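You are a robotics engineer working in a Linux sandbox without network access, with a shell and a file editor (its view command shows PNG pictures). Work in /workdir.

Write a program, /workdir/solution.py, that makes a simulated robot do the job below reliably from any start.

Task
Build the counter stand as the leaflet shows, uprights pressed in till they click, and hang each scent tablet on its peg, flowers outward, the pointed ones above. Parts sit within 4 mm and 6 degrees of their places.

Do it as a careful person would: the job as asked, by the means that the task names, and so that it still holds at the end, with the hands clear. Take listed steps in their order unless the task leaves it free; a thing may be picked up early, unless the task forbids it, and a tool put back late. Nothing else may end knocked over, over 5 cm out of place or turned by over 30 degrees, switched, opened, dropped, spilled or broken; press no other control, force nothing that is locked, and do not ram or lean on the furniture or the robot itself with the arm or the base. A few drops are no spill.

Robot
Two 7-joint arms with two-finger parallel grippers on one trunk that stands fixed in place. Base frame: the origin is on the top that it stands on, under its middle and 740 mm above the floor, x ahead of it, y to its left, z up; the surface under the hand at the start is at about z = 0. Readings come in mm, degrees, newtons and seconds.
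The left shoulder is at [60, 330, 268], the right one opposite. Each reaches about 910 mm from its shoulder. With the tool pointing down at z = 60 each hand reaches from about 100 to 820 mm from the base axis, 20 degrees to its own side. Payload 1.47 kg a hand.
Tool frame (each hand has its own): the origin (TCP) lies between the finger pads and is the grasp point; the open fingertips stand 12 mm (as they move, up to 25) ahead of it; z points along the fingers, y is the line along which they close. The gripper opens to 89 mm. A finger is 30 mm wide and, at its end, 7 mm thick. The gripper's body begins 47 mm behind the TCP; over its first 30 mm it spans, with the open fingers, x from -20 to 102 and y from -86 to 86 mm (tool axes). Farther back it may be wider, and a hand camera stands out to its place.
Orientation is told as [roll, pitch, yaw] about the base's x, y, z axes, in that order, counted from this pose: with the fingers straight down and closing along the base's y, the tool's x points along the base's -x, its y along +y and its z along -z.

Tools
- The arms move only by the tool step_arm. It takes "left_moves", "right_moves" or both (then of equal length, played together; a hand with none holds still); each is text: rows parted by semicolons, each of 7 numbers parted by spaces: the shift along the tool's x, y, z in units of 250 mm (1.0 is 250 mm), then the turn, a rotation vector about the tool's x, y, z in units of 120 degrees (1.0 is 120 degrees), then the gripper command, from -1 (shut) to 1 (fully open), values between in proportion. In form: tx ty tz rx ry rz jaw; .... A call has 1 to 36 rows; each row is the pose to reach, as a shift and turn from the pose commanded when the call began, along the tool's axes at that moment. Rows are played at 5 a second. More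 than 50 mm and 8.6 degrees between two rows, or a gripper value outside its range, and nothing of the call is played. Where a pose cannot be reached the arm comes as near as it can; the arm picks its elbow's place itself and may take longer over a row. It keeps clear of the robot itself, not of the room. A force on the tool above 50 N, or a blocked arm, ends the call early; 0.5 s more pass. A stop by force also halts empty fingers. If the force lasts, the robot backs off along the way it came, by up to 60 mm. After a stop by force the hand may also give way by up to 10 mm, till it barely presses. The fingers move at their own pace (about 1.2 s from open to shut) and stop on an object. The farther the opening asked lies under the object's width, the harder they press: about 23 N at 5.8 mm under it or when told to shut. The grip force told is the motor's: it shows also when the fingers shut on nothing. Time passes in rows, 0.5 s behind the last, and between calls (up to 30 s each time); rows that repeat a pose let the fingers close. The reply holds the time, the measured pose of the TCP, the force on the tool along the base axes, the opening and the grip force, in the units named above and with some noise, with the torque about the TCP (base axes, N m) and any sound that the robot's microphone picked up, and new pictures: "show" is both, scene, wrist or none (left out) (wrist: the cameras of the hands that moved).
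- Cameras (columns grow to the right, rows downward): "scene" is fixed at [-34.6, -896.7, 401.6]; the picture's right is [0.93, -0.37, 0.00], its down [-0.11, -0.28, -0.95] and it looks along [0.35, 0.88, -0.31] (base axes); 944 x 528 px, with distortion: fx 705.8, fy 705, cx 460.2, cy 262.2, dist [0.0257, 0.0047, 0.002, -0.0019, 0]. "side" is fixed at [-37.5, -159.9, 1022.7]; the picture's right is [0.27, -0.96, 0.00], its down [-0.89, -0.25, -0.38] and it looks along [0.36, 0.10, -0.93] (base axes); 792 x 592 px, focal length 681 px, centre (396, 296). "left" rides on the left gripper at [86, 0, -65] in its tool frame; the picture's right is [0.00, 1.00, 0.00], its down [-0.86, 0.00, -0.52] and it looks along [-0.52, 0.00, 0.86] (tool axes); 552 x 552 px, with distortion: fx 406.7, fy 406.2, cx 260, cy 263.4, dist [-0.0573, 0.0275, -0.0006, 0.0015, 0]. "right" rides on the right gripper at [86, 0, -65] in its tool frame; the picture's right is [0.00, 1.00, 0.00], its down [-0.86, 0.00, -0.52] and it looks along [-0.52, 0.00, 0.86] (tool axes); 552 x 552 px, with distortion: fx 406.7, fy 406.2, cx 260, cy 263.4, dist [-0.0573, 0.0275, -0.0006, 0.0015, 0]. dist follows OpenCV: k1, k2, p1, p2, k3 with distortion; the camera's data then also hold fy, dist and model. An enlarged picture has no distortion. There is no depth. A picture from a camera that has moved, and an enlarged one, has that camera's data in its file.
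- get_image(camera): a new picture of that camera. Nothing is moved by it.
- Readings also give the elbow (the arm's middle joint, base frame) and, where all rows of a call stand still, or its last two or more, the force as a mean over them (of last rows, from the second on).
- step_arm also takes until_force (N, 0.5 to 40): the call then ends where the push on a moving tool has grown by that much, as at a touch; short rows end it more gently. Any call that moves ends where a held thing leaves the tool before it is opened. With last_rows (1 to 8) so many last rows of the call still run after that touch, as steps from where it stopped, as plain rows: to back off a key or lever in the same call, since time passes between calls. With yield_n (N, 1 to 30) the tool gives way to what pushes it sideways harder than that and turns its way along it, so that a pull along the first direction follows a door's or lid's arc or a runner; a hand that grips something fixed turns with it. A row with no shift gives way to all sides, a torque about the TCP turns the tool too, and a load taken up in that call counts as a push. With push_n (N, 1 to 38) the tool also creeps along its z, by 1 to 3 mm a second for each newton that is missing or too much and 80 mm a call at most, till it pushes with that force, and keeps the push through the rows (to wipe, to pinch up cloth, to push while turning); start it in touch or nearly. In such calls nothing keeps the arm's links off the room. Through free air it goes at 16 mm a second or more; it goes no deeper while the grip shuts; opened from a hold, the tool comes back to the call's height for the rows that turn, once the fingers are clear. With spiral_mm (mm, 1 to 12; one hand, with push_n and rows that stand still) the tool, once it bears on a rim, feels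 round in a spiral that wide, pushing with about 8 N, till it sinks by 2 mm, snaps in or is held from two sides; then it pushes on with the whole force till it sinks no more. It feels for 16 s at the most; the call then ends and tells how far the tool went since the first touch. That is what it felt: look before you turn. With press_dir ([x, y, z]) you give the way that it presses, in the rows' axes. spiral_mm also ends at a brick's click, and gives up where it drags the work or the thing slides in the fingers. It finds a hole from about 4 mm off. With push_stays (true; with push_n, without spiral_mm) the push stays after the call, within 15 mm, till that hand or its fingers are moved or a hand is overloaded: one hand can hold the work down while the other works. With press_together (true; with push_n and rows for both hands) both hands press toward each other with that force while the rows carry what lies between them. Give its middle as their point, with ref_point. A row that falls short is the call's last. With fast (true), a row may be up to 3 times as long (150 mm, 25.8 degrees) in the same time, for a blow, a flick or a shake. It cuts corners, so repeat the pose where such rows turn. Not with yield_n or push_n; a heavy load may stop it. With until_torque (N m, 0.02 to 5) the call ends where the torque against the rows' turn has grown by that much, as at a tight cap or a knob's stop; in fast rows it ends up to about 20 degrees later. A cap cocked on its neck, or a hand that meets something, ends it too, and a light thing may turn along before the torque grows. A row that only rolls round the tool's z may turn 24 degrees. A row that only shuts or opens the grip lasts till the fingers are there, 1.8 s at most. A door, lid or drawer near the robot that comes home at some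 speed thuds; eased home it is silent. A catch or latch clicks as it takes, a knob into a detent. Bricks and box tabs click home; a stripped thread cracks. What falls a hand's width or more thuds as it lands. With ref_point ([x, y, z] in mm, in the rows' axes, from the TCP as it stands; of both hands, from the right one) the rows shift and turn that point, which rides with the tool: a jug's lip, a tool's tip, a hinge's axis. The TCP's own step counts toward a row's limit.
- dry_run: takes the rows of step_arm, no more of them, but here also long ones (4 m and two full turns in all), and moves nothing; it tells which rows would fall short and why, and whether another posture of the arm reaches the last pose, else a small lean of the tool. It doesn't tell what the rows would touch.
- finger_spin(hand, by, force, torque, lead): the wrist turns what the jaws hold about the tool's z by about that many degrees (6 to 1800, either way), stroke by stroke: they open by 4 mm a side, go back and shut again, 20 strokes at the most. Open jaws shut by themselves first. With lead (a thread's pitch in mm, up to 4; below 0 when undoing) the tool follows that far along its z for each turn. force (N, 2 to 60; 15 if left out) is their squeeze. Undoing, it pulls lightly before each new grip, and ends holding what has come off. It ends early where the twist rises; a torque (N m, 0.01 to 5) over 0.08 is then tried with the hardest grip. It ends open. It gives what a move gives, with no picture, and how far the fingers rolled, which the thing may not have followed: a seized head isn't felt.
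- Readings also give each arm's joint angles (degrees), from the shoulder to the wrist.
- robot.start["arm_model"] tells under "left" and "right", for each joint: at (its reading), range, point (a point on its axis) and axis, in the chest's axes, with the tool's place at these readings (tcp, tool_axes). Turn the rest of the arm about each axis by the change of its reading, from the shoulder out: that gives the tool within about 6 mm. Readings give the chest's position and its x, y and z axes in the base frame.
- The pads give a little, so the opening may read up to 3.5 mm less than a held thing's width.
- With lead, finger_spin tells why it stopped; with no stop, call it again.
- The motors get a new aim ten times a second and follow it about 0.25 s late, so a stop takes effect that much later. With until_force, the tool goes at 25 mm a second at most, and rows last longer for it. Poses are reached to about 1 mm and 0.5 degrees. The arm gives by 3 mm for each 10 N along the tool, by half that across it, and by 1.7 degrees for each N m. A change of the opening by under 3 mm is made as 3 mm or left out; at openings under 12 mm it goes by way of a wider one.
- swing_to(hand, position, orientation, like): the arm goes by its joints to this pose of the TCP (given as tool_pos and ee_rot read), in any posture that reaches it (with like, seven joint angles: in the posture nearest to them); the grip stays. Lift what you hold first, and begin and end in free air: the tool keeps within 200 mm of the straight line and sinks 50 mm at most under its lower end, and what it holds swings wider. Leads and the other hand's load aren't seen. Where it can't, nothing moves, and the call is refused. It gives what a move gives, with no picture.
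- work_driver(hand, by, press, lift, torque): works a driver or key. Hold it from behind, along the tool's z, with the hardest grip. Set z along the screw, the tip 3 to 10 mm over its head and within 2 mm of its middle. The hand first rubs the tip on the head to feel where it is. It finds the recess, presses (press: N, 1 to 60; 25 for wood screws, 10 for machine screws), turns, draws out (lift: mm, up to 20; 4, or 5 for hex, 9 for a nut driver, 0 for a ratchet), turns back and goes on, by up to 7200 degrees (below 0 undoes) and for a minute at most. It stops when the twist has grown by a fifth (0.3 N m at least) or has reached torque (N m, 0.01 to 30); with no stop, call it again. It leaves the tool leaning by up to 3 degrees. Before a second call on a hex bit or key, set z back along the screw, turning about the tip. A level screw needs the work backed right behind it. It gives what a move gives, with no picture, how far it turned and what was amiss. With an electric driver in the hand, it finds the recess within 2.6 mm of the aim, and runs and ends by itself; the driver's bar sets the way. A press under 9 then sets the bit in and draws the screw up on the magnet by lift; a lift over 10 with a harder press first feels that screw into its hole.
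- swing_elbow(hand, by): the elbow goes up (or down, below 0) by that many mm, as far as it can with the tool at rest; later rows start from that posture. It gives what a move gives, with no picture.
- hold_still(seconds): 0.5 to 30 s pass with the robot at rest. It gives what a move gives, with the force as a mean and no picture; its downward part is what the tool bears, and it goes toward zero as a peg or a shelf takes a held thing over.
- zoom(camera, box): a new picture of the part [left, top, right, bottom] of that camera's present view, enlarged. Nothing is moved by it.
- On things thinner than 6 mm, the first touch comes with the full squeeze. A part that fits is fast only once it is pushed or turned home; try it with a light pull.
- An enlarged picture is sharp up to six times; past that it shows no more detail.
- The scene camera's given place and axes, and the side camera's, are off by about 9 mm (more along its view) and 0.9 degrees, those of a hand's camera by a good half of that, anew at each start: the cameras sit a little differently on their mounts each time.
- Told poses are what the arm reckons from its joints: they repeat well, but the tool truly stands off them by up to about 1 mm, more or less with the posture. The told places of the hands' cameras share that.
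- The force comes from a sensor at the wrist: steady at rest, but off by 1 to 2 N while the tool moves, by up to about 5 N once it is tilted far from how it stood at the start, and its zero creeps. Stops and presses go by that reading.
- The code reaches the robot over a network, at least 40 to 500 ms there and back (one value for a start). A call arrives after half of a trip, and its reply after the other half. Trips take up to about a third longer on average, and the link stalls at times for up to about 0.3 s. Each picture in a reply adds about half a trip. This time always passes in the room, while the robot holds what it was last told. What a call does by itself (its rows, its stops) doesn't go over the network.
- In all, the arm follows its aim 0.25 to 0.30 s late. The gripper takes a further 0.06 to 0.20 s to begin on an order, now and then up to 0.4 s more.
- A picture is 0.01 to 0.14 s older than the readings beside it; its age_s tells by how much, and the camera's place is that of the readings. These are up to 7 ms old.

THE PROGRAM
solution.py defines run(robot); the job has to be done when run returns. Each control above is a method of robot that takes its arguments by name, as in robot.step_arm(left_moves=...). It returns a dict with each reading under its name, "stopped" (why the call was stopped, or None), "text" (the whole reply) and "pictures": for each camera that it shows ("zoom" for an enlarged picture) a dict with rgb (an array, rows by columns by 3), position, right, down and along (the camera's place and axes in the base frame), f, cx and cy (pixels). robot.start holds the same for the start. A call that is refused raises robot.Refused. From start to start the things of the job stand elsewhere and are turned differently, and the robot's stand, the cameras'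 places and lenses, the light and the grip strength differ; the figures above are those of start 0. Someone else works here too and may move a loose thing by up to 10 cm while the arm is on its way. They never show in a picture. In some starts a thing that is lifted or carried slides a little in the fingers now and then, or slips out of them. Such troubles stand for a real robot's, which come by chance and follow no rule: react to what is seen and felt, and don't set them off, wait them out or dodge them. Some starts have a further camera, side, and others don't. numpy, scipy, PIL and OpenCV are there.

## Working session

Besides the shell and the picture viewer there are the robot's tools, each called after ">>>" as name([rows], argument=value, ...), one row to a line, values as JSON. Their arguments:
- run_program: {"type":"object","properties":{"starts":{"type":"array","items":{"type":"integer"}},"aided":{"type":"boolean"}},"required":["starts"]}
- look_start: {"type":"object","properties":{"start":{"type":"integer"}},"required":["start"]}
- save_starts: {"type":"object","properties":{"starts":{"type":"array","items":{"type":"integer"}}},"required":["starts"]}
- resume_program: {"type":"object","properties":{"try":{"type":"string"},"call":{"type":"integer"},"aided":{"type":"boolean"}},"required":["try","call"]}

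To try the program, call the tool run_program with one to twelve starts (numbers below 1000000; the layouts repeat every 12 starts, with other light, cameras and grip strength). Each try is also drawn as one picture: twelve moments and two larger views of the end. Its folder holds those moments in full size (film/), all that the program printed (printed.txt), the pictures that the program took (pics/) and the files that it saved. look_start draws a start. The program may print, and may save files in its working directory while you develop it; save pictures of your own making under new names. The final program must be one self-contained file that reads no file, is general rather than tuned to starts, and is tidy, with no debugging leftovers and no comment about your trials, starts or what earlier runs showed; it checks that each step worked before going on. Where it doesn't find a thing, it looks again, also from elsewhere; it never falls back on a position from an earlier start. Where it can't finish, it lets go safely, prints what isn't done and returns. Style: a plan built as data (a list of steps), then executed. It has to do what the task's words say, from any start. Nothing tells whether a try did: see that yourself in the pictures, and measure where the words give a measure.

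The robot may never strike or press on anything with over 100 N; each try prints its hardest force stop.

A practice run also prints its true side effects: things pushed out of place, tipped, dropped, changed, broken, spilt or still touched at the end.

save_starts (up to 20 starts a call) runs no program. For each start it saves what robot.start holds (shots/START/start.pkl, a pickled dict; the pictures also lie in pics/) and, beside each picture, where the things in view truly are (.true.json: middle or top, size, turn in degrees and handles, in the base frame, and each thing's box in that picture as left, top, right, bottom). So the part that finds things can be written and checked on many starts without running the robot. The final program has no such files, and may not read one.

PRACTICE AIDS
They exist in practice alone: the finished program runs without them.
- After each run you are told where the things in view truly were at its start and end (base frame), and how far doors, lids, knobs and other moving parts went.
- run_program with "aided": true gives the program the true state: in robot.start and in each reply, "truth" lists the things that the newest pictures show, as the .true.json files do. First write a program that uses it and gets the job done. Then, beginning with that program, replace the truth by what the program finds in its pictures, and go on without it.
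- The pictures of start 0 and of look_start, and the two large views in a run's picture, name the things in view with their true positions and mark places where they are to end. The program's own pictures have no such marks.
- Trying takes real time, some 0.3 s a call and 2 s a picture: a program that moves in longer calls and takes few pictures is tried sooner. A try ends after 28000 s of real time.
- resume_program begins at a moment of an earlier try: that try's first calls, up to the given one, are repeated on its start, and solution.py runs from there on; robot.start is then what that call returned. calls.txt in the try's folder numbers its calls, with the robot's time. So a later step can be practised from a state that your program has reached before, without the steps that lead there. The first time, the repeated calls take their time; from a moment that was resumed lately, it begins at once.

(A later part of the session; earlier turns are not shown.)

```bash
cd /workdir && cat src/01_geometry.py src/02_shapes.py
```

```text
"""Builds the counter stand and hangs the scent tablets on it.

Every part has a small edge model that is fitted to the hand cameras' pictures:
where it stands, how it sits in the fingers, and where it has come to rest. Arm
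moves are simulated against these models before they are played. The job itself
is the list of steps in build_plan. Lengths are in mm, angles in degrees,
and poses are 4 x 4 matrices in the robot's base frame.
"""
import contextlib
import copy
import functools
import itertools
from dataclasses import dataclass, field

import cv2
import numpy as np
from scipy.optimize import least_squares
from scipy.sparse.csgraph import dijkstra
from scipy.spatial.transform import Rotation

X, Y, Z = np.eye(3)
HANDS = ("left", "right")


# ---------------------------------------------------------------- geometry

def move_by(x=0.0, y=0.0, z=0.0):
    pose = np.eye(4)
    pose[:3, 3] = x, y, z
    return pose


def turn(rotvec, about=(0, 0, 0)):
    """A turn by a rotation vector in degrees, about a point."""
    pose = np.eye(4)
    pose[:3, :3] = cv2.Rodrigues(np.radians(np.asarray(rotvec, float)))[0]
    pose[:3, 3] = about - pose[:3, :3] @ about
    return pose


def placed(x, y, z, yaw):
    return move_by(x, y, z) @ turn(yaw * Z)


def shifted(pose, shift):
    """The pose moved along the base axes."""
    return move_by(*shift) @ pose


def frame(origin, x_axis, z_axis):
    z_axis = unit(z_axis)
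    y_axis = unit(np.cross(z_axis, x_axis))
    pose = move_by(*origin)
    pose[:3, :3] = np.column_stack([np.cross(y_axis, z_axis), y_axis, z_axis])
    return pose


def inv(pose):
    out = np.eye(4)
    out[:3, :3] = pose[:3, :3].T
    out[:3, 3] = -pose[:3, :3].T @ pose[:3, 3]
    return out


def carry(pose, points):
    return np.asarray(points, float) @ pose[:3, :3].T + pose[:3, 3]


def unit(v):
    v = np.asarray(v, float)
    return v / np.maximum(np.linalg.norm(v, axis=-1, keepdims=True), 1e-9)


def norm(v):
    return float(np.linalg.norm(v))


def rotvec_of(pose):
    return Rotation.from_matrix(pose[:3, :3]).as_rotvec(degrees=True)


def yaw_of(pose):
    return float(np.degrees(np.arctan2(pose[1, 0], pose[0, 0])))


def angle_between(a, b):
    return float(np.degrees(np.arccos(np.clip(unit(a) @ unit(b), -1, 1))))


def ramp(value, low, high):
    """0 at low, 1 at high, linear between them."""
    return np.clip((value - low) / (high - low), 0, 1)


FINGERS_DOWN = np.diag([-1.0, 1.0, -1.0])


def tool_pose(position, angles):
    pose = move_by(*position)
    pose[:3, :3] = Rotation.from_euler("xyz", angles, degrees=True).as_matrix() @ FINGERS_DOWN
    return pose


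def tool_angles(pose):
    return Rotation.from_matrix(pose[:3, :3] @ FINGERS_DOWN).as_euler("xyz", degrees=True)


class Solids:
    """A set of rounded boxes: for each its pose, its core's half sizes and the rounding."""

    def __init__(self, poses=(), halves=(), radii=()):
        self.poses = np.reshape(poses, (-1, 4, 4)).astype(float)
        self.halves = np.reshape(halves, (-1, 3)).astype(float)
        self.radii = np.reshape(radii, -1).astype(float)

    @staticmethod
    def box(low, high, radius=0.0):
        low, high = np.minimum(low, high), np.maximum(low, high)
        return Solids(move_by(*(low + high) / 2), np.maximum((high - low) / 2 - radius, 0), radius)

    @staticmethod
    def rod(a, b, radius):
        a, b = np.asarray(a, float), np.asarray(b, float)
        side = X if abs(unit(b - a)[0]) < 0.9 else Y
        return Solids(frame((a + b) / 2, side, b - a), (0, 0, norm(b - a) / 2), radius)

    @staticmethod
    def join(sets):
        sets = [Solids(), *sets]
        return Solids(*(np.concatenate([getattr(s, k) for s in sets])
                        for k in ("poses", "halves", "radii")))

    def at(self, pose):
        return Solids(pose @ self.poses, self.halves, self.radii)

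    def grown(self, by):
        return Solids(self.poses, self.halves, self.radii + by)

    def local(self, points):
        """The points in each box's own axes: boxes x points x 3."""
        return (points[None] - self.poses[:, None, :3, 3]) @ self.poses[:, :3, :3]

    def gap(self, balls):
        """The least distance from any of the balls (x, y, z, radius) to any of the boxes."""
        if not len(self.radii) or not len(balls):
            return np.inf
        low, high = balls[:, :3].min(0), balls[:, :3].max(0)
        extent = (np.abs(self.poses[:, :3, :3]) @ self.halves[..., None])[..., 0]
        apart = np.abs(self.poses[:, :3, 3] - (low + high) / 2) - extent - (high - low) / 2
        near = np.linalg.norm(np.maximum(apart, 0), axis=1) - self.radii < balls[:, 3].max() + 40
        if not near.any():
            return 40.0
        some = Solids(self.poses[near], self.halves[near], self.radii[near])
        out = np.maximum(np.abs(some.local(balls[:, :3])) - some.halves[:, None], 0)
        distance = np.sqrt(np.einsum("bpk,bpk->bp", out, out))
        return min(float((distance - some.radii[:, None] - balls[:, 3]).min()), 40.0)

    def hides(self, points, eye, rounding=1.0, margin=0.0):
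        """Which points lie behind a box as seen from the eye."""
        if not len(self.radii) or not len(points):
            return np.zeros(len(points), bool)
        half = np.maximum(self.halves + rounding * self.radii[:, None] + margin, 0)[:, None]
        start = self.local(points)
        way = self.local(eye[None]) - start
        way = np.where(np.abs(way) < 1e-9, 1e-9, way)
        a, b = (-half - start) / way, (half - start) / way
        enter, leave = np.minimum(a, b).max(-1), np.maximum(a, b).min(-1)
        return ((enter < leave) & (leave > 0) & (enter < 1)).any(0)

    def balls(self, largest=20.0):
        """Balls that fill the boxes."""
        out = []
        for pose, half, radius in zip(self.poses, self.halves, self.radii):
            size = half + radius
            r = max(min(size.min(), largest), radius)
            axes = [np.linspace(r - s, s - r, int(np.ceil(2 * (s - r) / max(1.3 * r, 7))) + 1)
                    if s > r + 0.3 else [0.0] for s in size]
            centres = carry(pose, list(itertools.product(*axes)))
            out.append(np.column_stack([centres, np.full(len(centres), r)]))
        return np.vstack(out)


def carry_balls(pose, balls):
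    return np.column_stack([carry(pose, balls[:, :3]), balls[:, 3]])


# ---------------------------------------------------------------- what the parts look like

BASE_TOP = 24.0
SOCKET_X = 138.0                          # the uprights stand this far from the middle
ROW_Y = {"lower": -12.0, "upper": 42.0}   # the rails' lines on the base
RAIL_Z = {"lower": 102.0, "upper": 186.0}  # the uprights' shoulders, which carry the rails
RAIL_WIDTH, RAIL_HEIGHT = 18.0, 22.0
PEG_XS = (-92.25, -30.75, 30.75, 92.25)
PEG_Z, PEG_TIP = 8.5, 35.0                # above the rail's foot, ahead of its middle
FOOT_TENON, TOP_TENON = 16.0, 20.0
TABLET_WIDTH, TABLET_HEIGHT, EYELET_Z = 42.0, 62.0, 49.0
HANG_AHEAD, HANG_DROP = 18.0, 3.0         # a hanging tablet's eyelet: ahead of the rail, under the peg
SIGN_HEIGHT, SLOT_DEPTH = 50.0, 9.0
SAMPLE_STEP = 1.5


def circle(radius, x=0.0, y=0.0, start=0.0, end=360.0, count=24):
    a = np.radians(np.linspace(start, end, count, endpoint=end - start < 360))
    return np.column_stack([x + radius * np.cos(a), y + radius * np.sin(a)])


def oblong(length, width, corner=0.0):
    signs = ((1, 1), (-1, 1), (-1, -1), (1, -1))
    return np.vstack([circle(corner, sx * (length / 2 - corner), sy * (width / 2 - corner),
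                             90 * k, 90 * k + 90, 4 if corner else 1)
                      for k, (sx, sy) in enumerate(signs)])


class Shape:
    """Points on a part's edges, each with its tangent and the normals of the two faces there."""
    SHARP, SMOOTH, MARK = range(3)

    def __init__(self, solids, colour, centre):
        self.solids, self.colour, self.centre = Solids.join(solids), colour, np.array(centre, float)
        self.vectors = np.zeros((0, 4, 3))
        self.kinds = np.zeros(0, int)
        self.tinted = np.zeros(0, bool)

    def balls(self):
        return self.solids.balls()

    def line(self, pose, a, b, first, second, kind, tinted=True):
        a, b = np.asarray(a, float), np.asarray(b, float)
        count = max(1, round(norm(b - a) / SAMPLE_STEP))
        rows = np.empty((count, 4, 3))
        rows[:, 0] = carry(pose, a + np.outer((np.arange(count) + 0.5) / count, b - a))
        rows[:, 1:] = unit([b - a, first, second]) @ pose[:3, :3].T
        self.vectors = np.concatenate([self.vectors, rows])
        self.kinds = np.append(self.kinds, np.full(count, kind))
        self.tinted = np.append(self.tinted, np.full(count, tinted))

    def prism(self, outline, low, high, pose=np.eye(4), top_only=False):
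        after = np.roll(outline, -1, 0)
        sides = unit(np.cross(np.c_[after - outline, np.zeros(len(outline))], Z))
        for a, b, side, before in zip(outline, after, sides, np.roll(sides, 1, 0)):
            self.line(pose, (*a, high), (*b, high), Z, side, self.SHARP)
            if not top_only:
                self.line(pose, (*a, low), (*b, low), -Z, side, self.SHARP)
                kind = self.SHARP if angle_between(side, before) > 32 else self.SMOOTH
                self.line(pose, (*a, low), (*a, high), before, side, kind)
        return self

    def opening(self, outline, z, pose=np.eye(4)):
        """The rim of a hole or mark in a face that looks along the pose's z."""
        for a, b in zip(outline, np.roll(outline, -1, 0)):
            self.line(pose, (*a, z), (*b, z), Z, np.cross(Z, (*(b - a), 0)), self.MARK)
        return self

    def lathe(self, profile, pose=np.eye(4), tinted=True, facets=24):
        """A turned part; the profile lists radius and height from the foot up."""
        def out(k, normal):
            a = 2 * np.pi * k / facets
            return np.array([normal[0] * np.cos(a), normal[0] * np.sin(a), normal[1]])
        profile = np.array(profile, float)
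        normals = [unit((b[1] - a[1], a[0] - b[0])) for a, b in zip(profile, profile[1:])]
        for k, (i, normal) in itertools.product(range(facets), enumerate(normals)):
            if normal[0] > 0.1:
                self.line(pose, out(k, profile[i]), out(k, profile[i + 1]),
                          out(k - 0.5, normal), out(k + 0.5, normal), self.SMOOTH, tinted)
            below = normals[i - 1]
            if i and below[0] * normal[1] - below[1] * normal[0] > 0:
                kind = self.SHARP if below @ normal < 0.5 else self.SMOOTH
                self.line(pose, out(k, profile[i]), out(k + 1, profile[i]),
                          out(k + 0.5, below), out(k + 0.5, normal), kind, tinted)
        return self


FACING_FRONT = turn(90 * X)   # an outline's y becomes z, and its face looks along -y


def slab_shape(length, width, height, corner, colour, top_only=False):
    solid = Solids.box((-length / 2, -width / 2, 0), (length / 2, width / 2, height))
    shape = Shape([solid], colour, (0, 0, height / 2))
    return shape.prism(oblong(length, width, corner), 0, height, top_only=top_only)


def base_shape():
    shape = slab_shape(310, 120, BASE_TOP, 5, "white", top_only=True)
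    for x, y in itertools.product((-SOCKET_X, SOCKET_X), ROW_Y.values()):
        shape.opening(circle(5.6, x, y), BASE_TOP)
    return shape


@functools.cache
def upright_shape(length):
    neck = length - TOP_TENON
    solids = [Solids.rod((0, 0, 5), (0, 0, 20), 5), Solids.rod((0, 0, 22), (0, 0, neck - 6), 8),
              Solids.rod((0, 0, neck - 4), (0, 0, length - 4), 4)]
    return Shape(solids, "brown", (0, 0, length / 2)).lathe(
        [(0, 0), (3.5, 0), (5, 2), (5, FOOT_TENON), (8, FOOT_TENON), (8, neck), (4, neck),
         (4, length - 4), (2, length), (0, length)])


@functools.cache
def rail_shape(slotted):
    shape = slab_shape(300, RAIL_WIDTH, RAIL_HEIGHT, 2, "brown" if slotted else "wood")
    for x in (-SOCKET_X, SOCKET_X):
        shape.opening(circle(4.5, x), RAIL_HEIGHT).opening(circle(4.5, x), 0, turn(180 * X))
    for x in PEG_XS:
        shape.lathe([(2.5, 9), (2.5, 29.3), (3.4, 31), (3.3, 32.6), (1.7, PEG_TIP - 0.3), (0, PEG_TIP)],
                    move_by(x, 0, PEG_Z) @ FACING_FRONT, tinted=False, facets=16)
        peg = Solids.rod((x, -9, PEG_Z), (x, 3 - PEG_TIP, PEG_Z), 3)
        shape.solids = Solids.join([shape.solids, peg])
    return shape.opening(oblong(123.2, 8.6), RAIL_HEIGHT) if slotted else shape


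@functools.cache
def tablet_shape(pointed, colour):
    top = ([(21, 39), (3, 62), (-3, 62), (-21, 39)] if pointed
           else circle(21, 0, 41, 0, 180, 13))
    shoulder = 10 if pointed else 16
    solids = [Solids.box((-21, -5, 0), (21, 5, 41 if pointed else 47)),
              Solids.box((-shoulder, -5, 39), (shoulder, 5, 53 if pointed else 55)),
              Solids.box((-5, -5, 50), (5, 5, 61))]
    shape = Shape(solids, colour, (0, 0, TABLET_HEIGHT / 2))
    shape.prism(np.vstack([[(-21, 0), (21, 0)], top]), -5, 5, FACING_FRONT)
    shape.opening(circle(7.5, 0, EYELET_Z), 5.2, FACING_FRONT)
    shape.opening(circle(5.5, 0, EYELET_Z), 5.2, FACING_FRONT)
    return shape.opening(circle(5.5, 0, EYELET_Z), 5, turn(180 * Z) @ FACING_FRONT)


def sign_shape():
    return slab_shape(120, 6, SIGN_HEIGHT, 0, "forest")


def leaflet_shape():
    lean = move_by(0, 0, 4) @ turn(-30 * X)
    board = Solids.box((-210, 0, 0), (210, 30, 300)).at(lean)
    shape = Shape([board], "white", carry(lean, 150 * Z))
    return shape.prism(oblong(420, 300) + (0, 150), -2, 0, lean @ FACING_FRONT, top_only=True)


# ---------------------------------------------------------------- the hand

CAMERA_MOUNT = frame((86, 0, -65), Y, (-0.5175, 0, 0.8557))
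FULL_OPENING = 88.7


def fingertip(width):
    """How far the fingertips stand ahead of the TCP at this opening."""
    return np.sqrt(55 ** 2 - (width / 2 - 9) ** 2) - 29.7


def finger_solids(width):
    tip, solids = fingertip(width), []
    for side in (-1, 1):
        y = side * width / 2
        knuckle, elbow = (0, y + side * 10, tip - 43), (0, y + side * 43, tip - 69 - width / 9)
        solids += [Solids.box((-15.5, y, tip - 14), (15.5, y + side * 7, tip)),
                   Solids.box((-15.5, y, tip - 42), (15.5, y + side * 13.5, tip - 11)),
                   Solids.rod(knuckle + 7 * X, knuckle - 7 * X, 7.5),
                   Solids.rod(knuckle, elbow, 8), Solids.rod(elbow, (0, side * 48, -72 - width / 6), 8)]
        solids += [Solids.rod(knuckle + x * X, (x, side * 20, -60), 7) for x in (-7, 7)]
    return Solids.join(solids)


def fingertips_shape():
    """The outline of the fully open fingertips as the hand's camera sees it, in the tool's axes."""
    shape = Shape([], "white", (0, 0, 0))
    for side in (-1, 1):
        pad, back = 44.4 * side, 51.7 * side
        for a, b, seen, unseen in (((-12, pad, 9.9), (10, pad, 9.9), -side * Y, Z),
                                   ((-14.7, pad, -6), (-14.7, pad, 7), -side * Y, -X),
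                                   ((15, 46 * side, 9.5), (15, 50.5 * side, 9.5), X, Z),
                                   ((15, back, -4), (15, back, 8.5), X, side * Y)):
            shape.line(np.eye(4), a, b, seen, unseen, Shape.SHARP, tinted=False)
    return shape


HAND_BODY = Solids.join([
    Solids.box((-23, -53, -75), (29, 53, -47), 9), Solids.box((-30, -53, -115), (33, 53, -62), 16),
    Solids.box((-36, -50, -155), (36, 50, -100), 24), Solids.rod((0, 0, -150), (0, 0, -255), 39),
    Solids.box((-59, -22, -120), (-33, 22, -81), 7),
    Solids.rod((40, 0, -120), (85, 0, -93), 7), Solids.box((74, -15, -100), (112, 15, -64), 10)])
```

```bash
cd /workdir && cat src/03_vision.py src/04_search.py
```

```text
# ---------------------------------------------------------------- pictures

ORIENTATIONS = 8
EDGE_NOISE, EDGE_BIAS = 2.0, 1.0   # in pixels

# Each colour as lit and as shaded, and how far it may stray: the logarithms of red over
# green, green over blue and brightness, all relative to the wooden top.
COLOURS = {
    "wood": ((-0.01, -0.06, 0.3), (0.05, 0.06, -0.4), 0.07),
    "white": ((-0.19, -0.36, 0.65), (-0.17, -0.32, 0.05), 0.08),
    "brown": ((0.05, -0.18, -0.65), (0.2, 0.08, -1.25), 0.11),
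    "forest": ((-0.38, -0.3, -0.3), (-0.17, -0.06, -0.8), 0.11),
    "yellow": ((-0.12, 0.42, 0.3), (0.0, 0.72, -0.6), 0.15),
    "green": ((-0.56, 0.06, 0.15), (-0.34, 0.18, -0.7), 0.13),
    "blue": ((-0.62, -0.61, 0.25), (-0.36, -0.49, -0.5), 0.12),
    "purple": ((0.0, -0.77, 0.3), (0.04, -0.65, -0.5), 0.12),
    "pink": ((0.29, -0.51, 0.3), (0.34, -0.35, -0.6), 0.13),
}


class Lens:
    """What has been learnt about one hand's camera: its mounting error and its colours."""

    def __init__(self):
        self.error = np.zeros(6)
        self.table = None


class View:
    """One picture with its camera, and what blocks its sight: the fingers, and the solids given."""

    def __init__(self, picture, lens, width, blinds=Solids()):
        self.lens = lens
        self.focal = np.array([picture["f"], picture.get("fy", picture["f"])], float)
        self.middle = np.array([picture["cx"], picture["cy"]], float)
        self.dist = np.array(picture.get("dist", np.zeros(5)), float)
        self.told = frame(picture["position"], picture["right"], picture["along"])
        self.tool = self.told @ inv(CAMERA_MOUNT)
        self.blinds = Solids.join([finger_solids(width).at(self.tool), blinds])
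        self.smooth = cv2.GaussianBlur(np.ascontiguousarray(picture["rgb"], np.float32), (0, 0), 0.8)
        self.size = np.array(self.smooth.shape[1::-1])
        self.noise = max(float(np.percentile(self.gradient()[1], 35)), 0.003)
        self.cache = {}

    def camera(self, error=None):
        error = self.lens.error if error is None else error
        return self.told @ move_by(*error[:3]) @ turn(error[3:])

    @property
    def eye(self):
        return self.camera()[:3, 3]

    def project(self, points, error=None):
        q = carry(inv(self.camera(error)), points)
        depth = np.maximum(q[..., 2], 1.0)
        x, y = np.clip(q[..., 0] / depth, -1.5, 1.5), np.clip(q[..., 1] / depth, -1.5, 1.5)
        k1, k2, p1, p2, k3 = self.dist
        r2 = x * x + y * y
        gain = 1 + r2 * (k1 + r2 * (k2 + r2 * k3))
        bent = np.stack([x * gain + 2 * p1 * x * y + p2 * (r2 + 2 * x * x),
                         y * gain + p1 * (r2 + 2 * y * y) + 2 * p2 * x * y], -1)
        return bent * self.focal + self.middle

    def inside(self, pixels, border=3):
        return ((pixels >= border) & (pixels <= self.size - 1 - border)).all(-1)

    def sample(self, image, pixels):
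        pixels = pixels.astype(np.float32)
        return cv2.remap(image, pixels[..., 0], pixels[..., 1], cv2.INTER_LINEAR,
                         borderMode=cv2.BORDER_REPLICATE)

    def cached(self, key, make):
        if key not in self.cache:
            self.cache[key] = make()
        return self.cache[key]

    def gradient(self):
        """The colour gradient's direction, and its strength relative to brightness."""
        gx, gy = (cv2.Sobel(self.smooth, cv2.CV_32F, *order) / 8 for order in ((1, 0), (0, 1)))
        xx, yy, xy = (gx * gx).sum(-1), (gy * gy).sum(-1), (gx * gy).sum(-1)
        strength = np.sqrt((xx + yy + np.hypot(xx - yy, 2 * xy)) / 2)
        return np.arctan2(2 * xy, xx - yy) / 2, strength / (self.smooth.mean(-1) + 60)

    def edge_distances(self):
        """For faint and for clear edges of each orientation, the distance to the nearest one."""
        def make():
            angle, strength = self.gradient()
            grid = np.dstack(np.meshgrid(*map(np.arange, self.size)))
            across = np.dstack([np.cos(angle), np.sin(angle)])
            ridge = ((strength >= self.sample(strength, grid + across))
                     & (strength >= self.sample(strength, grid - across)))
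            maps = np.empty((2, ORIENTATIONS, *strength.shape), np.uint8)
            for k in range(ORIENTATIONS):
                aligned = ridge & (np.abs(np.cos(angle - k * np.pi / ORIENTATIONS)) > 0.94)
                for level, floor in enumerate((3 * self.noise, 3 * self.noise + 0.025)):
                    blank = (~(aligned & (strength > floor))).astype(np.uint8)
                    maps[level, k] = np.minimum(4 * cv2.distanceTransform(blank, cv2.DIST_L2, 3), 255)
            return maps
        return self.cached("distances", make)

    def likeness(self, colour):
        """How much each pixel looks like this colour, from 0 to 1."""
        def make():
            log = np.log((self.smooth + 4) / (self.lens.table + 4))
            mix = np.array([[1, 0, 1 / 3], [-1, 1, 1 / 3], [0, -1, 1 / 3]]) * (1, 1, 0.25)
            tones, strays = log @ mix.astype(np.float32), {}
            for name, (lit, shaded, tolerance) in COLOURS.items():
                lit, shaded = (np.float32((1, 1, 0.25)) * np.float32(end) for end in (lit, shaded))
                along = np.clip((tones - lit) @ (shaded - lit) / norm(shaded - lit) ** 2, 0, 1)
                off = tones - lit - along[..., None] * (shaded - lit)
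                strays[name] = np.sqrt(np.einsum("ijk,ijk->ij", off, off)) / tolerance
            least = np.min(list(strays.values()), 0)
            return {name: np.uint8(255 * ramp(stray, 1.9, 0.9) * ramp(stray - least, 0.5, 0))
                    for name, stray in strays.items()}
        return self.cached("likeness", make)[colour] / np.float32(255)

    def unmasked(self):
        """1 where the picture shows the room, 0 where its sight is blocked."""
        def make():
            grid = np.dstack(np.meshgrid(*(np.arange(2, size, 4) for size in self.size)))
            rays = np.c_[((grid - self.middle) / self.focal).reshape(-1, 2), np.ones(grid.size // 2)]
            hidden = self.blinds.hides(carry(self.camera(), 600 * rays), self.eye, margin=2)
            return cv2.resize(np.float32(~hidden.reshape(grid.shape[:2])), self.size.tolist())
        return self.cached("unmasked", make)


def table_colour(views):
    """The wooden top's colour in these views: the middle one of their warm pixels."""
    pixels = np.vstack([view.smooth[:340:5, ::5].reshape(-1, 3) for view in views])
    warmth = np.log((pixels[:, 0] + 4) / (pixels[:, 2] + 4))
    usual = np.percentile(warmth, 65)
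    return np.median(pixels[np.abs(warmth - usual) < 0.1], 0)


# ---------------------------------------------------------------- fitting a shape to pictures

@dataclass
class Edges:
    """The points of a shape's edges that one view shows."""
    view: View
    local: np.ndarray
    pixels: np.ndarray
    normals: np.ndarray
    outline: np.ndarray
    tinted: np.ndarray
    scale: float
    share: float


def visible_edges(shape, pose, view, others, most=320):
    eye = view.eye
    points, tangents, first, second = shape.vectors.transpose(1, 0, 2)
    toward = unit(carry(inv(pose), eye) - points)
    a, b = np.einsum("ij,ij->i", first, toward), np.einsum("ij,ij->i", second, toward)
    rim = (a > 0) != (b > 0)
    keep = np.select([shape.kinds == Shape.SHARP, shape.kinds == Shape.SMOOTH],
                     [(a > 0) | (b > 0), rim], a > 0.3)
    index = np.flatnonzero(keep)
    index = index[~shape.solids.hides(points[index], carry(inv(pose), eye), 0.7, -0.7)]
    whole = max(len(index), 1)
    index = index[view.inside(view.project(carry(pose, points[index])), 5)]
    world = carry(pose, points[index])
    index = index[~(others.hides(world, eye, margin=0.4) | view.blinds.hides(world, eye, margin=0.8))]
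    share = len(index) / whole
    pixels = view.project(carry(pose, points[index]))
    along = view.project(carry(pose, points[index] + 0.2 * tangents[index])) - pixels
    normals = unit(along[:, ::-1] * (1, -1))
    outward = np.where((shape.kinds[index] == Shape.MARK)[:, None], second[index], first[index] + second[index])
    out = view.project(carry(pose, points[index] + 0.2 * outward)) - pixels
    normals *= np.where(np.einsum("ij,ij->i", out, normals) < 0, -1, 1)[:, None]
    scale = view.focal[0] / norm(carry(pose, shape.centre) - eye)
    some = np.flatnonzero(np.linalg.norm(along, axis=1) > 0.04 * scale)
    cells = np.c_[pixels[some] // 2.5, np.round(normals[some] * 1.5)]
    some = some[np.sort(np.unique(cells, axis=0, return_index=True)[1])]
    if len(some) > most:
        some = some[np.linspace(0, len(some) - 1, most).astype(int)]
    index = index[some]
    outline = rim[index] | (shape.kinds[index] == Shape.MARK)
    tinted = shape.tinted[index] & (shape.kinds[index] != Shape.MARK) & rim[index]
    return Edges(view, points[index], pixels[some], normals[some], outline, tinted, scale, share)


def find_edges(edges, reach):
    """For each point, how far out along its normal the picture's edge lies, and how clear it is."""
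    view, step = edges.view, 0.5
    offsets = np.arange(-reach - 1.5, reach + 1.6, step)
    lines = edges.pixels[:, None] + offsets[:, None] * edges.normals[:, None]
    along = edges.normals[:, None, ::-1] * (1, -1)
    profile = sum(view.sample(view.smooth, lines + k * along) for k in (-1, 0, 1)) / 3
    slope = np.linalg.norm(profile[:, 2:] - profile[:, :-2], axis=-1) / (2 * step)
    slope = (slope[:, :-2] + 2 * slope[:, 1:-1] + slope[:, 2:]) / 4
    before, here, after = slope[:, :-2], slope[:, 1:-1], slope[:, 2:]
    offsets = offsets[3:-3]
    strength = here / (profile[:, 3:-3].mean(-1) + 60)
    clear = ramp(strength, 1.5 * view.noise, 4 * view.noise + 0.008)
    merit = ((here >= before) & (here > after)) * np.sqrt(here) * np.exp(-(offsets / reach) ** 2)
    rows, best = np.arange(len(here)), merit.argmax(1)
    a, b, c = before[rows, best], here[rows, best], after[rows, best]
    offset = offsets[best] + step * np.clip((a - c) / np.minimum(2 * (a - 2 * b + c), -1e-6), -0.5, 0.5)
    return offset, clear[rows, best] * (merit[rows, best] > 0)


@dataclass
class Fit:
    """A fitted pose; score is the share of the outline that the pictures confirm."""
    pose: np.ndarray
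    score: float = 0.0
    tint: float = 0.0
    share: float = 0.0
    matches: list = field(default_factory=list)

    @property
    def quality(self):
        return self.score * float(ramp(self.tint, 0.1, 0.45))

    @property
    def trust(self):
        """The quality for a search, which one view alone can easily mislead."""
        return self.quality - 0.22 * (len(self.matches) < 2)


class Fitter:
    """Moves a shape from a guessed pose till its edges lie on those in the pictures.

    spread tells how far the guess may be off: three shifts and three turns, along
    and about the axes of pivot (by default the base axes, at the shape's centre).
    """

    def __init__(self, shape, guess, views, spread, others=Solids(), pivot=None):
        self.shape, self.guess, self.views, self.others = shape, guess, views, others
        self.spread = np.array(spread, float)
        self.pivot = move_by(*carry(guess, shape.centre)) if pivot is None else pivot

    def pose(self, x):
        return self.pivot @ move_by(*x[:3]) @ turn(x[3:]) @ inv(self.pivot) @ self.guess

    def linearised(self, x, most):
        """Each view's edges at x, with the pixels' derivatives by the six parameters."""
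        poses = [self.pose(x + 0.05 * step) for step in np.eye(6)]
        for view in self.views:
            edges = visible_edges(self.shape, self.pose(x), view, self.others, most)
            if len(edges.pixels) >= 8:
                moved = np.stack([view.project(carry(p, edges.local)) for p in poses], -1)
                yield edges, (moved - edges.pixels[..., None]) / 0.05

    def search(self, x):
        """A random search that narrows, round by round, about its best guesses."""
        random = np.random.default_rng(0)
        best, width = x[None], self.spread
        for round_ in range(6):
            seen = list(self.linearised(best[0], 140))
            if not seen:
                break
            count = 2500 if round_ == 0 else 700
            tries = best[random.integers(len(best), size=count)] + random.normal(size=(count, 6)) * width
            tries = np.vstack([best, np.clip(tries, -3 * self.spread, 3 * self.spread)])
            merit = sum(self.merit(edges, slopes, tries - best[0], width) for edges, slopes in seen)
            merit = merit / sum(len(edges.pixels) for edges, _ in seen)
            merit -= 0.004 * ((tries / np.maximum(self.spread, 1e-6)) ** 2).sum(1)
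            best, width = tries[np.argsort(-merit)[:24 if round_ < 3 else 6]], width * 0.45
        return best[0]

    def merit(self, edges, slopes, steps, width):
        view = edges.view
        wander = np.median(np.linalg.norm(slopes * width, axis=(1, 2)))
        blur = float(np.clip(0.25 * wander, 1.0, 12.0))
        pixels = edges.pixels + (steps @ slopes.reshape(-1, 6).T).reshape(len(steps), -1, 2)

        def flat(p):
            p = np.clip(p + 0.5, 0, view.size - 1).astype(np.int32)
            return p[..., 1] * view.size[0] + p[..., 0]
        angle = np.arctan2(edges.normals[:, 1], edges.normals[:, 0])
        bins = np.round(angle * ORIENTATIONS / np.pi).astype(int) % ORIENTATIONS
        index = flat(pixels) + bins * view.size.prod()
        falloff = np.exp(-0.5 * (np.arange(256) / 4 / blur) ** 2).astype(np.float32)
        faint, clear = view.edge_distances().reshape(2, -1)
        merit = (0.4 * falloff[faint[index]] + 0.6 * falloff[clear[index]]) @ np.where(edges.outline, 1, 0.6)
        if self.shape.colour != "wood":
            likeness = view.likeness(self.shape.colour).ravel()
            step = edges.normals[edges.tinted] * max(1.5 * edges.scale, blur, 2.0)
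            rim = pixels[:, edges.tinted]
            merit += 0.6 * (likeness[flat(rim - step)] - 0.6 * likeness[flat(rim + step)]).sum(1)
        return merit

    def refine(self, x):
        """Least squares on the edges found nearby; a seventh unknown lets the outline swell."""
        prior = np.diag(1 / np.maximum([*self.spread, EDGE_BIAS], 1e-3) ** 2)
        for reach in (4.0, 3.0, 2.0, 2.0):
            matches, rows = [], []
            for edges, slopes in self.linearised(x, 320):
                matches.append((edges, *find_edges(edges, reach)))
                rows.append(np.c_[np.einsum("pk,pkj->pj", edges.normals, slopes), edges.outline])
            if not matches:
                return Fit(self.pose(x))
            rows, (outline, offsets, clear) = np.vstack(rows), map(np.concatenate, zip(
                *((edges.outline, offset, clear) for edges, offset, clear in matches)))
            weights, step = clear * np.where(outline, 1, 0.5) / EDGE_NOISE ** 2, np.zeros(7)
            for _ in range(5):
                robust = weights / (1 + ((offsets - rows @ step) / (0.3 * reach)) ** 2) ** 2
                step = np.linalg.solve(rows.T @ (rows * robust[:, None]) + prior,
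                                       rows.T @ (robust * offsets) - prior[:, :6] @ x)
            x = x + step[:6]
        close = ramp(np.abs(offsets - rows @ step), 1.8, 0.8)
        seen, counts = [edges for edges, _, _ in matches], np.where(outline, 1, 0.15)
        return Fit(self.pose(x), float((clear * close) @ counts / max(counts.sum(), 12)),
                   self.tint(seen), max(edges.share for edges in seen), matches)

    def tint(self, seen):
        """How well the colour just inside the outline agrees with the shape's."""
        values = [edges.view.sample(edges.view.likeness(self.shape.colour),
                                    (edges.pixels - edges.normals * max(2 * edges.scale, 2))[None])[0]
                  [edges.tinted] for edges in seen]
        return float(np.concatenate([*values, np.full(4, 0.4)]).mean())

    def run(self):
        return self.refine(self.search(np.zeros(6)))


def fit(shape, guess, views, spread, others=Solids(), pivot=None):
    return Fitter(shape, guess, views, spread, others, pivot).run()


UNCALIBRATED = (8, 8, 8, 0.5, 0.5, 2)


def fingertips_in(views):
    """The fit of the open fingertips, which alone stay sharp in the views' median."""
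    view = copy.copy(views[0])
    view.smooth, view.blinds, view.cache = np.median([view.smooth for view in views], 0), Solids(), {}
    return fit(fingertips_shape(), view.tool, [view], (2, 2, 2, 0, 0, 0))


def calibrate(lens, shape, pose, views, others):
    """Finds a camera's mounting error, and the shape's pose, from views of it from several sides.

    The fingertips, whose place is known, tell the camera's shift from its turn.
    """
    for spread in (UNCALIBRATED, (2, 2, 2, 0.3, 0.3, 0.4), (1, 1, 1, 0.2, 0.2, 0.2)):
        fits = [fit(shape, pose, [view], spread, others) for view in views]
        matches = [match for found in fits if found.score > 0.6 for match in found.matches]
        if len(matches) < 3:
            return None
        fingers = fingertips_in(views)
        own = fingers.matches if fingers.score > 0.75 and spread is not UNCALIBRATED else []

        def moved(x):
            return move_by(*x[6:9]) @ turn(x[9] * Z, pose[:3, 3]) @ pose

        def misses(x, at, edges, offset, clear):
            pixels = edges.view.project(carry(at, edges.local), x[:6])
            return clear * (np.einsum("ij,ij->i", pixels - edges.pixels, edges.normals) - offset)

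        def residuals(x):
            return np.concatenate([x[:6] / (3.5, 3.5, 8, 0.3, 0.3, 0.3), [moved(x)[2, 3] / (0.5 if own else 0.01)],
                                   *(misses(x, moved(x), *match) for match in matches),
                                   *(np.tile(misses(x, views[0].tool, *match), 20) for match in own)])
        x = np.r_[lens.error, np.zeros(4)]
        for loss in ("linear", "cauchy"):
            x = least_squares(residuals, x, loss=loss).x
        lens.error, pose = x[:6], moved(x)
    return pose


# ---------------------------------------------------------------- searching the table

class Atlas:
    """Several views laid over one another, on level planes above a part of the table."""
    CELL = 3.0

    def __init__(self, views, low, high):
        self.views, self.low = views, np.array(low, float)
        axes = (np.arange(a, b, self.CELL) for a, b in zip(low, high))
        self.grid = np.dstack(np.meshgrid(*axes, indexing="ij"))
        self.levels = {}

    def level(self, z):
        """At this height: each colour's mean likeness, and the edges as doubled-angle vectors."""
        if z not in self.levels:
            points = np.dstack([self.grid, np.full(self.grid.shape[:2], z)])
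            sums, count = dict.fromkeys([*COLOURS, "edges"], 0), 0.6
            for view in (view for view in self.views if view.eye[2] > z + 60):
                pixels = view.project(points)
                seen = view.sample(view.unmasked(), pixels) * view.inside(pixels)
                flat = view.sample(view.smooth, pixels)
                slope = cv2.Sobel(flat, cv2.CV_32F, 0, 1) + 1j * cv2.Sobel(flat, cv2.CV_32F, 1, 0)
                edges = (slope ** 2).sum(-1) / (8 * flat.mean(-1) + 480) ** 2
                sums["edges"] += seen * edges / (np.abs(edges) + 0.03 ** 2)
                for name in COLOURS:
                    sums[name] += seen * view.sample(view.likeness(name), pixels)
                count = count + seen
            self.levels[z] = {name: total / count * np.ones(points.shape[:2], np.float32)
                              for name, total in sums.items()}
        return self.levels[z]

    def template(self, shape, rest):
        """What to expect of the shape at rest: (x, y, height, map, weight) for each probe."""
        def some(rows, count):
            return rows[np.linspace(0, len(rows) - 1, min(count, len(rows))).astype(int)]
        balls = carry_balls(rest, shape.balls[shape.balls[:, 3] > 0.9 * shape.balls[:, 3].max()])
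        inside = some(balls[np.random.default_rng(0).permutation(len(balls))], 24)
        probes = [(x, y, 20 * round(z / 20) or 6, shape.colour, 1 / len(inside)) for x, y, z, _ in inside]
        if shape.colour != "wood":
            low, high = balls[:, :3].min(0), balls[:, :3].max(0)
            ring = oblong(*(high - low)[:2] + 2 * balls[0, 3] + 16) + (low + high)[:2] / 2
            ring = np.linspace(ring, np.roll(ring, 1, 0), 4, endpoint=False).reshape(-1, 2)
            probes += [(x, y, 20 * round((low + high)[2] / 40) or 6, shape.colour, -0.6 / 16) for x, y in ring]
        points = carry(rest, shape.vectors[:, 0])
        tangents, first, second = (shape.vectors[:, 1:] @ rest[:3, :3].T).transpose(1, 0, 2)
        upper = (np.abs(tangents[:, 2]) < 0.05) & (np.maximum(first[:, 2], second[:, 2]) > 0.45)
        upper = some(np.flatnonzero(upper & (shape.kinds != Shape.SMOOTH)), 60)
        if len(upper) == 60:
            probes += [(x, y, 4 * round(z / 4), "edges", -complex(tx, -ty) ** 2 / 60)
                       for (x, y, z), (tx, ty, _) in zip(points[upper], tangents[upper])]
        return probes

    def scan(self, shape, rest, count):
        """The likeliest poses of the shape, as it rests, with its front on the robot's side."""
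        probes = self.template(shape, rest)
        reach = max(np.hypot(x, y) for x, y, *_ in probes)
        pad, (rows, columns) = int(reach / self.CELL) + 2, self.grid.shape[:2]
        maps = {(z, name): np.pad(self.level(z)[name], pad) for _, _, z, name, _ in probes}
        yaws = np.linspace(0, -180, int(np.pi * reach / 5) + 1, endpoint=False)
        best, best_yaw = np.full((rows, columns), -9.0), np.zeros((rows, columns))
        for yaw in yaws:
            spin, total = np.exp(1j * np.radians(yaw)), np.zeros((rows, columns), np.float32)
            for x, y, z, name, weight in probes:
                at = complex(x, y) * spin / self.CELL
                i, j = pad + round(at.real), pad + round(at.imag)
                values = maps[z, name][i:i + rows, j:j + columns]
                total += (values * complex(weight / spin ** 2)).real if name == "edges" else values * weight
            best_yaw[total > best], best = yaw, np.maximum(best, total)
        for _ in range(count):
            i, j = np.unravel_index(best.argmax(), best.shape)
            if best[i, j] < 0.2:
                break
            pose = placed(*self.grid[i, j], 0, best_yaw[i, j])
            yield pose @ rest
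            apart = np.abs((self.grid - self.grid[i, j]) @ pose[:2, :2])
            best[(apart < np.maximum(np.abs([probe[:2] for probe in probes]).max(0), 24)).all(-1)] = -9


def best_views(shape, pose, views, others, count):
    """The views that show the most of the shape, from different sides."""
    seen = [visible_edges(shape, pose, view, others) for view in views]
    worth = {edges.view: edges.share ** 2 * edges.scale for edges in seen if len(edges.pixels) >= 8}
    centre, chosen = carry(pose, shape.centre), []
    while worth and len(chosen) < count:
        chosen.append(max(worth, key=worth.get))
        del worth[chosen[-1]]
        for view in worth:
            worth[view] *= 0.4 + 0.6 * ramp(angle_between(view.eye - centre, chosen[-1].eye - centre), 0, 30)
    return chosen
```

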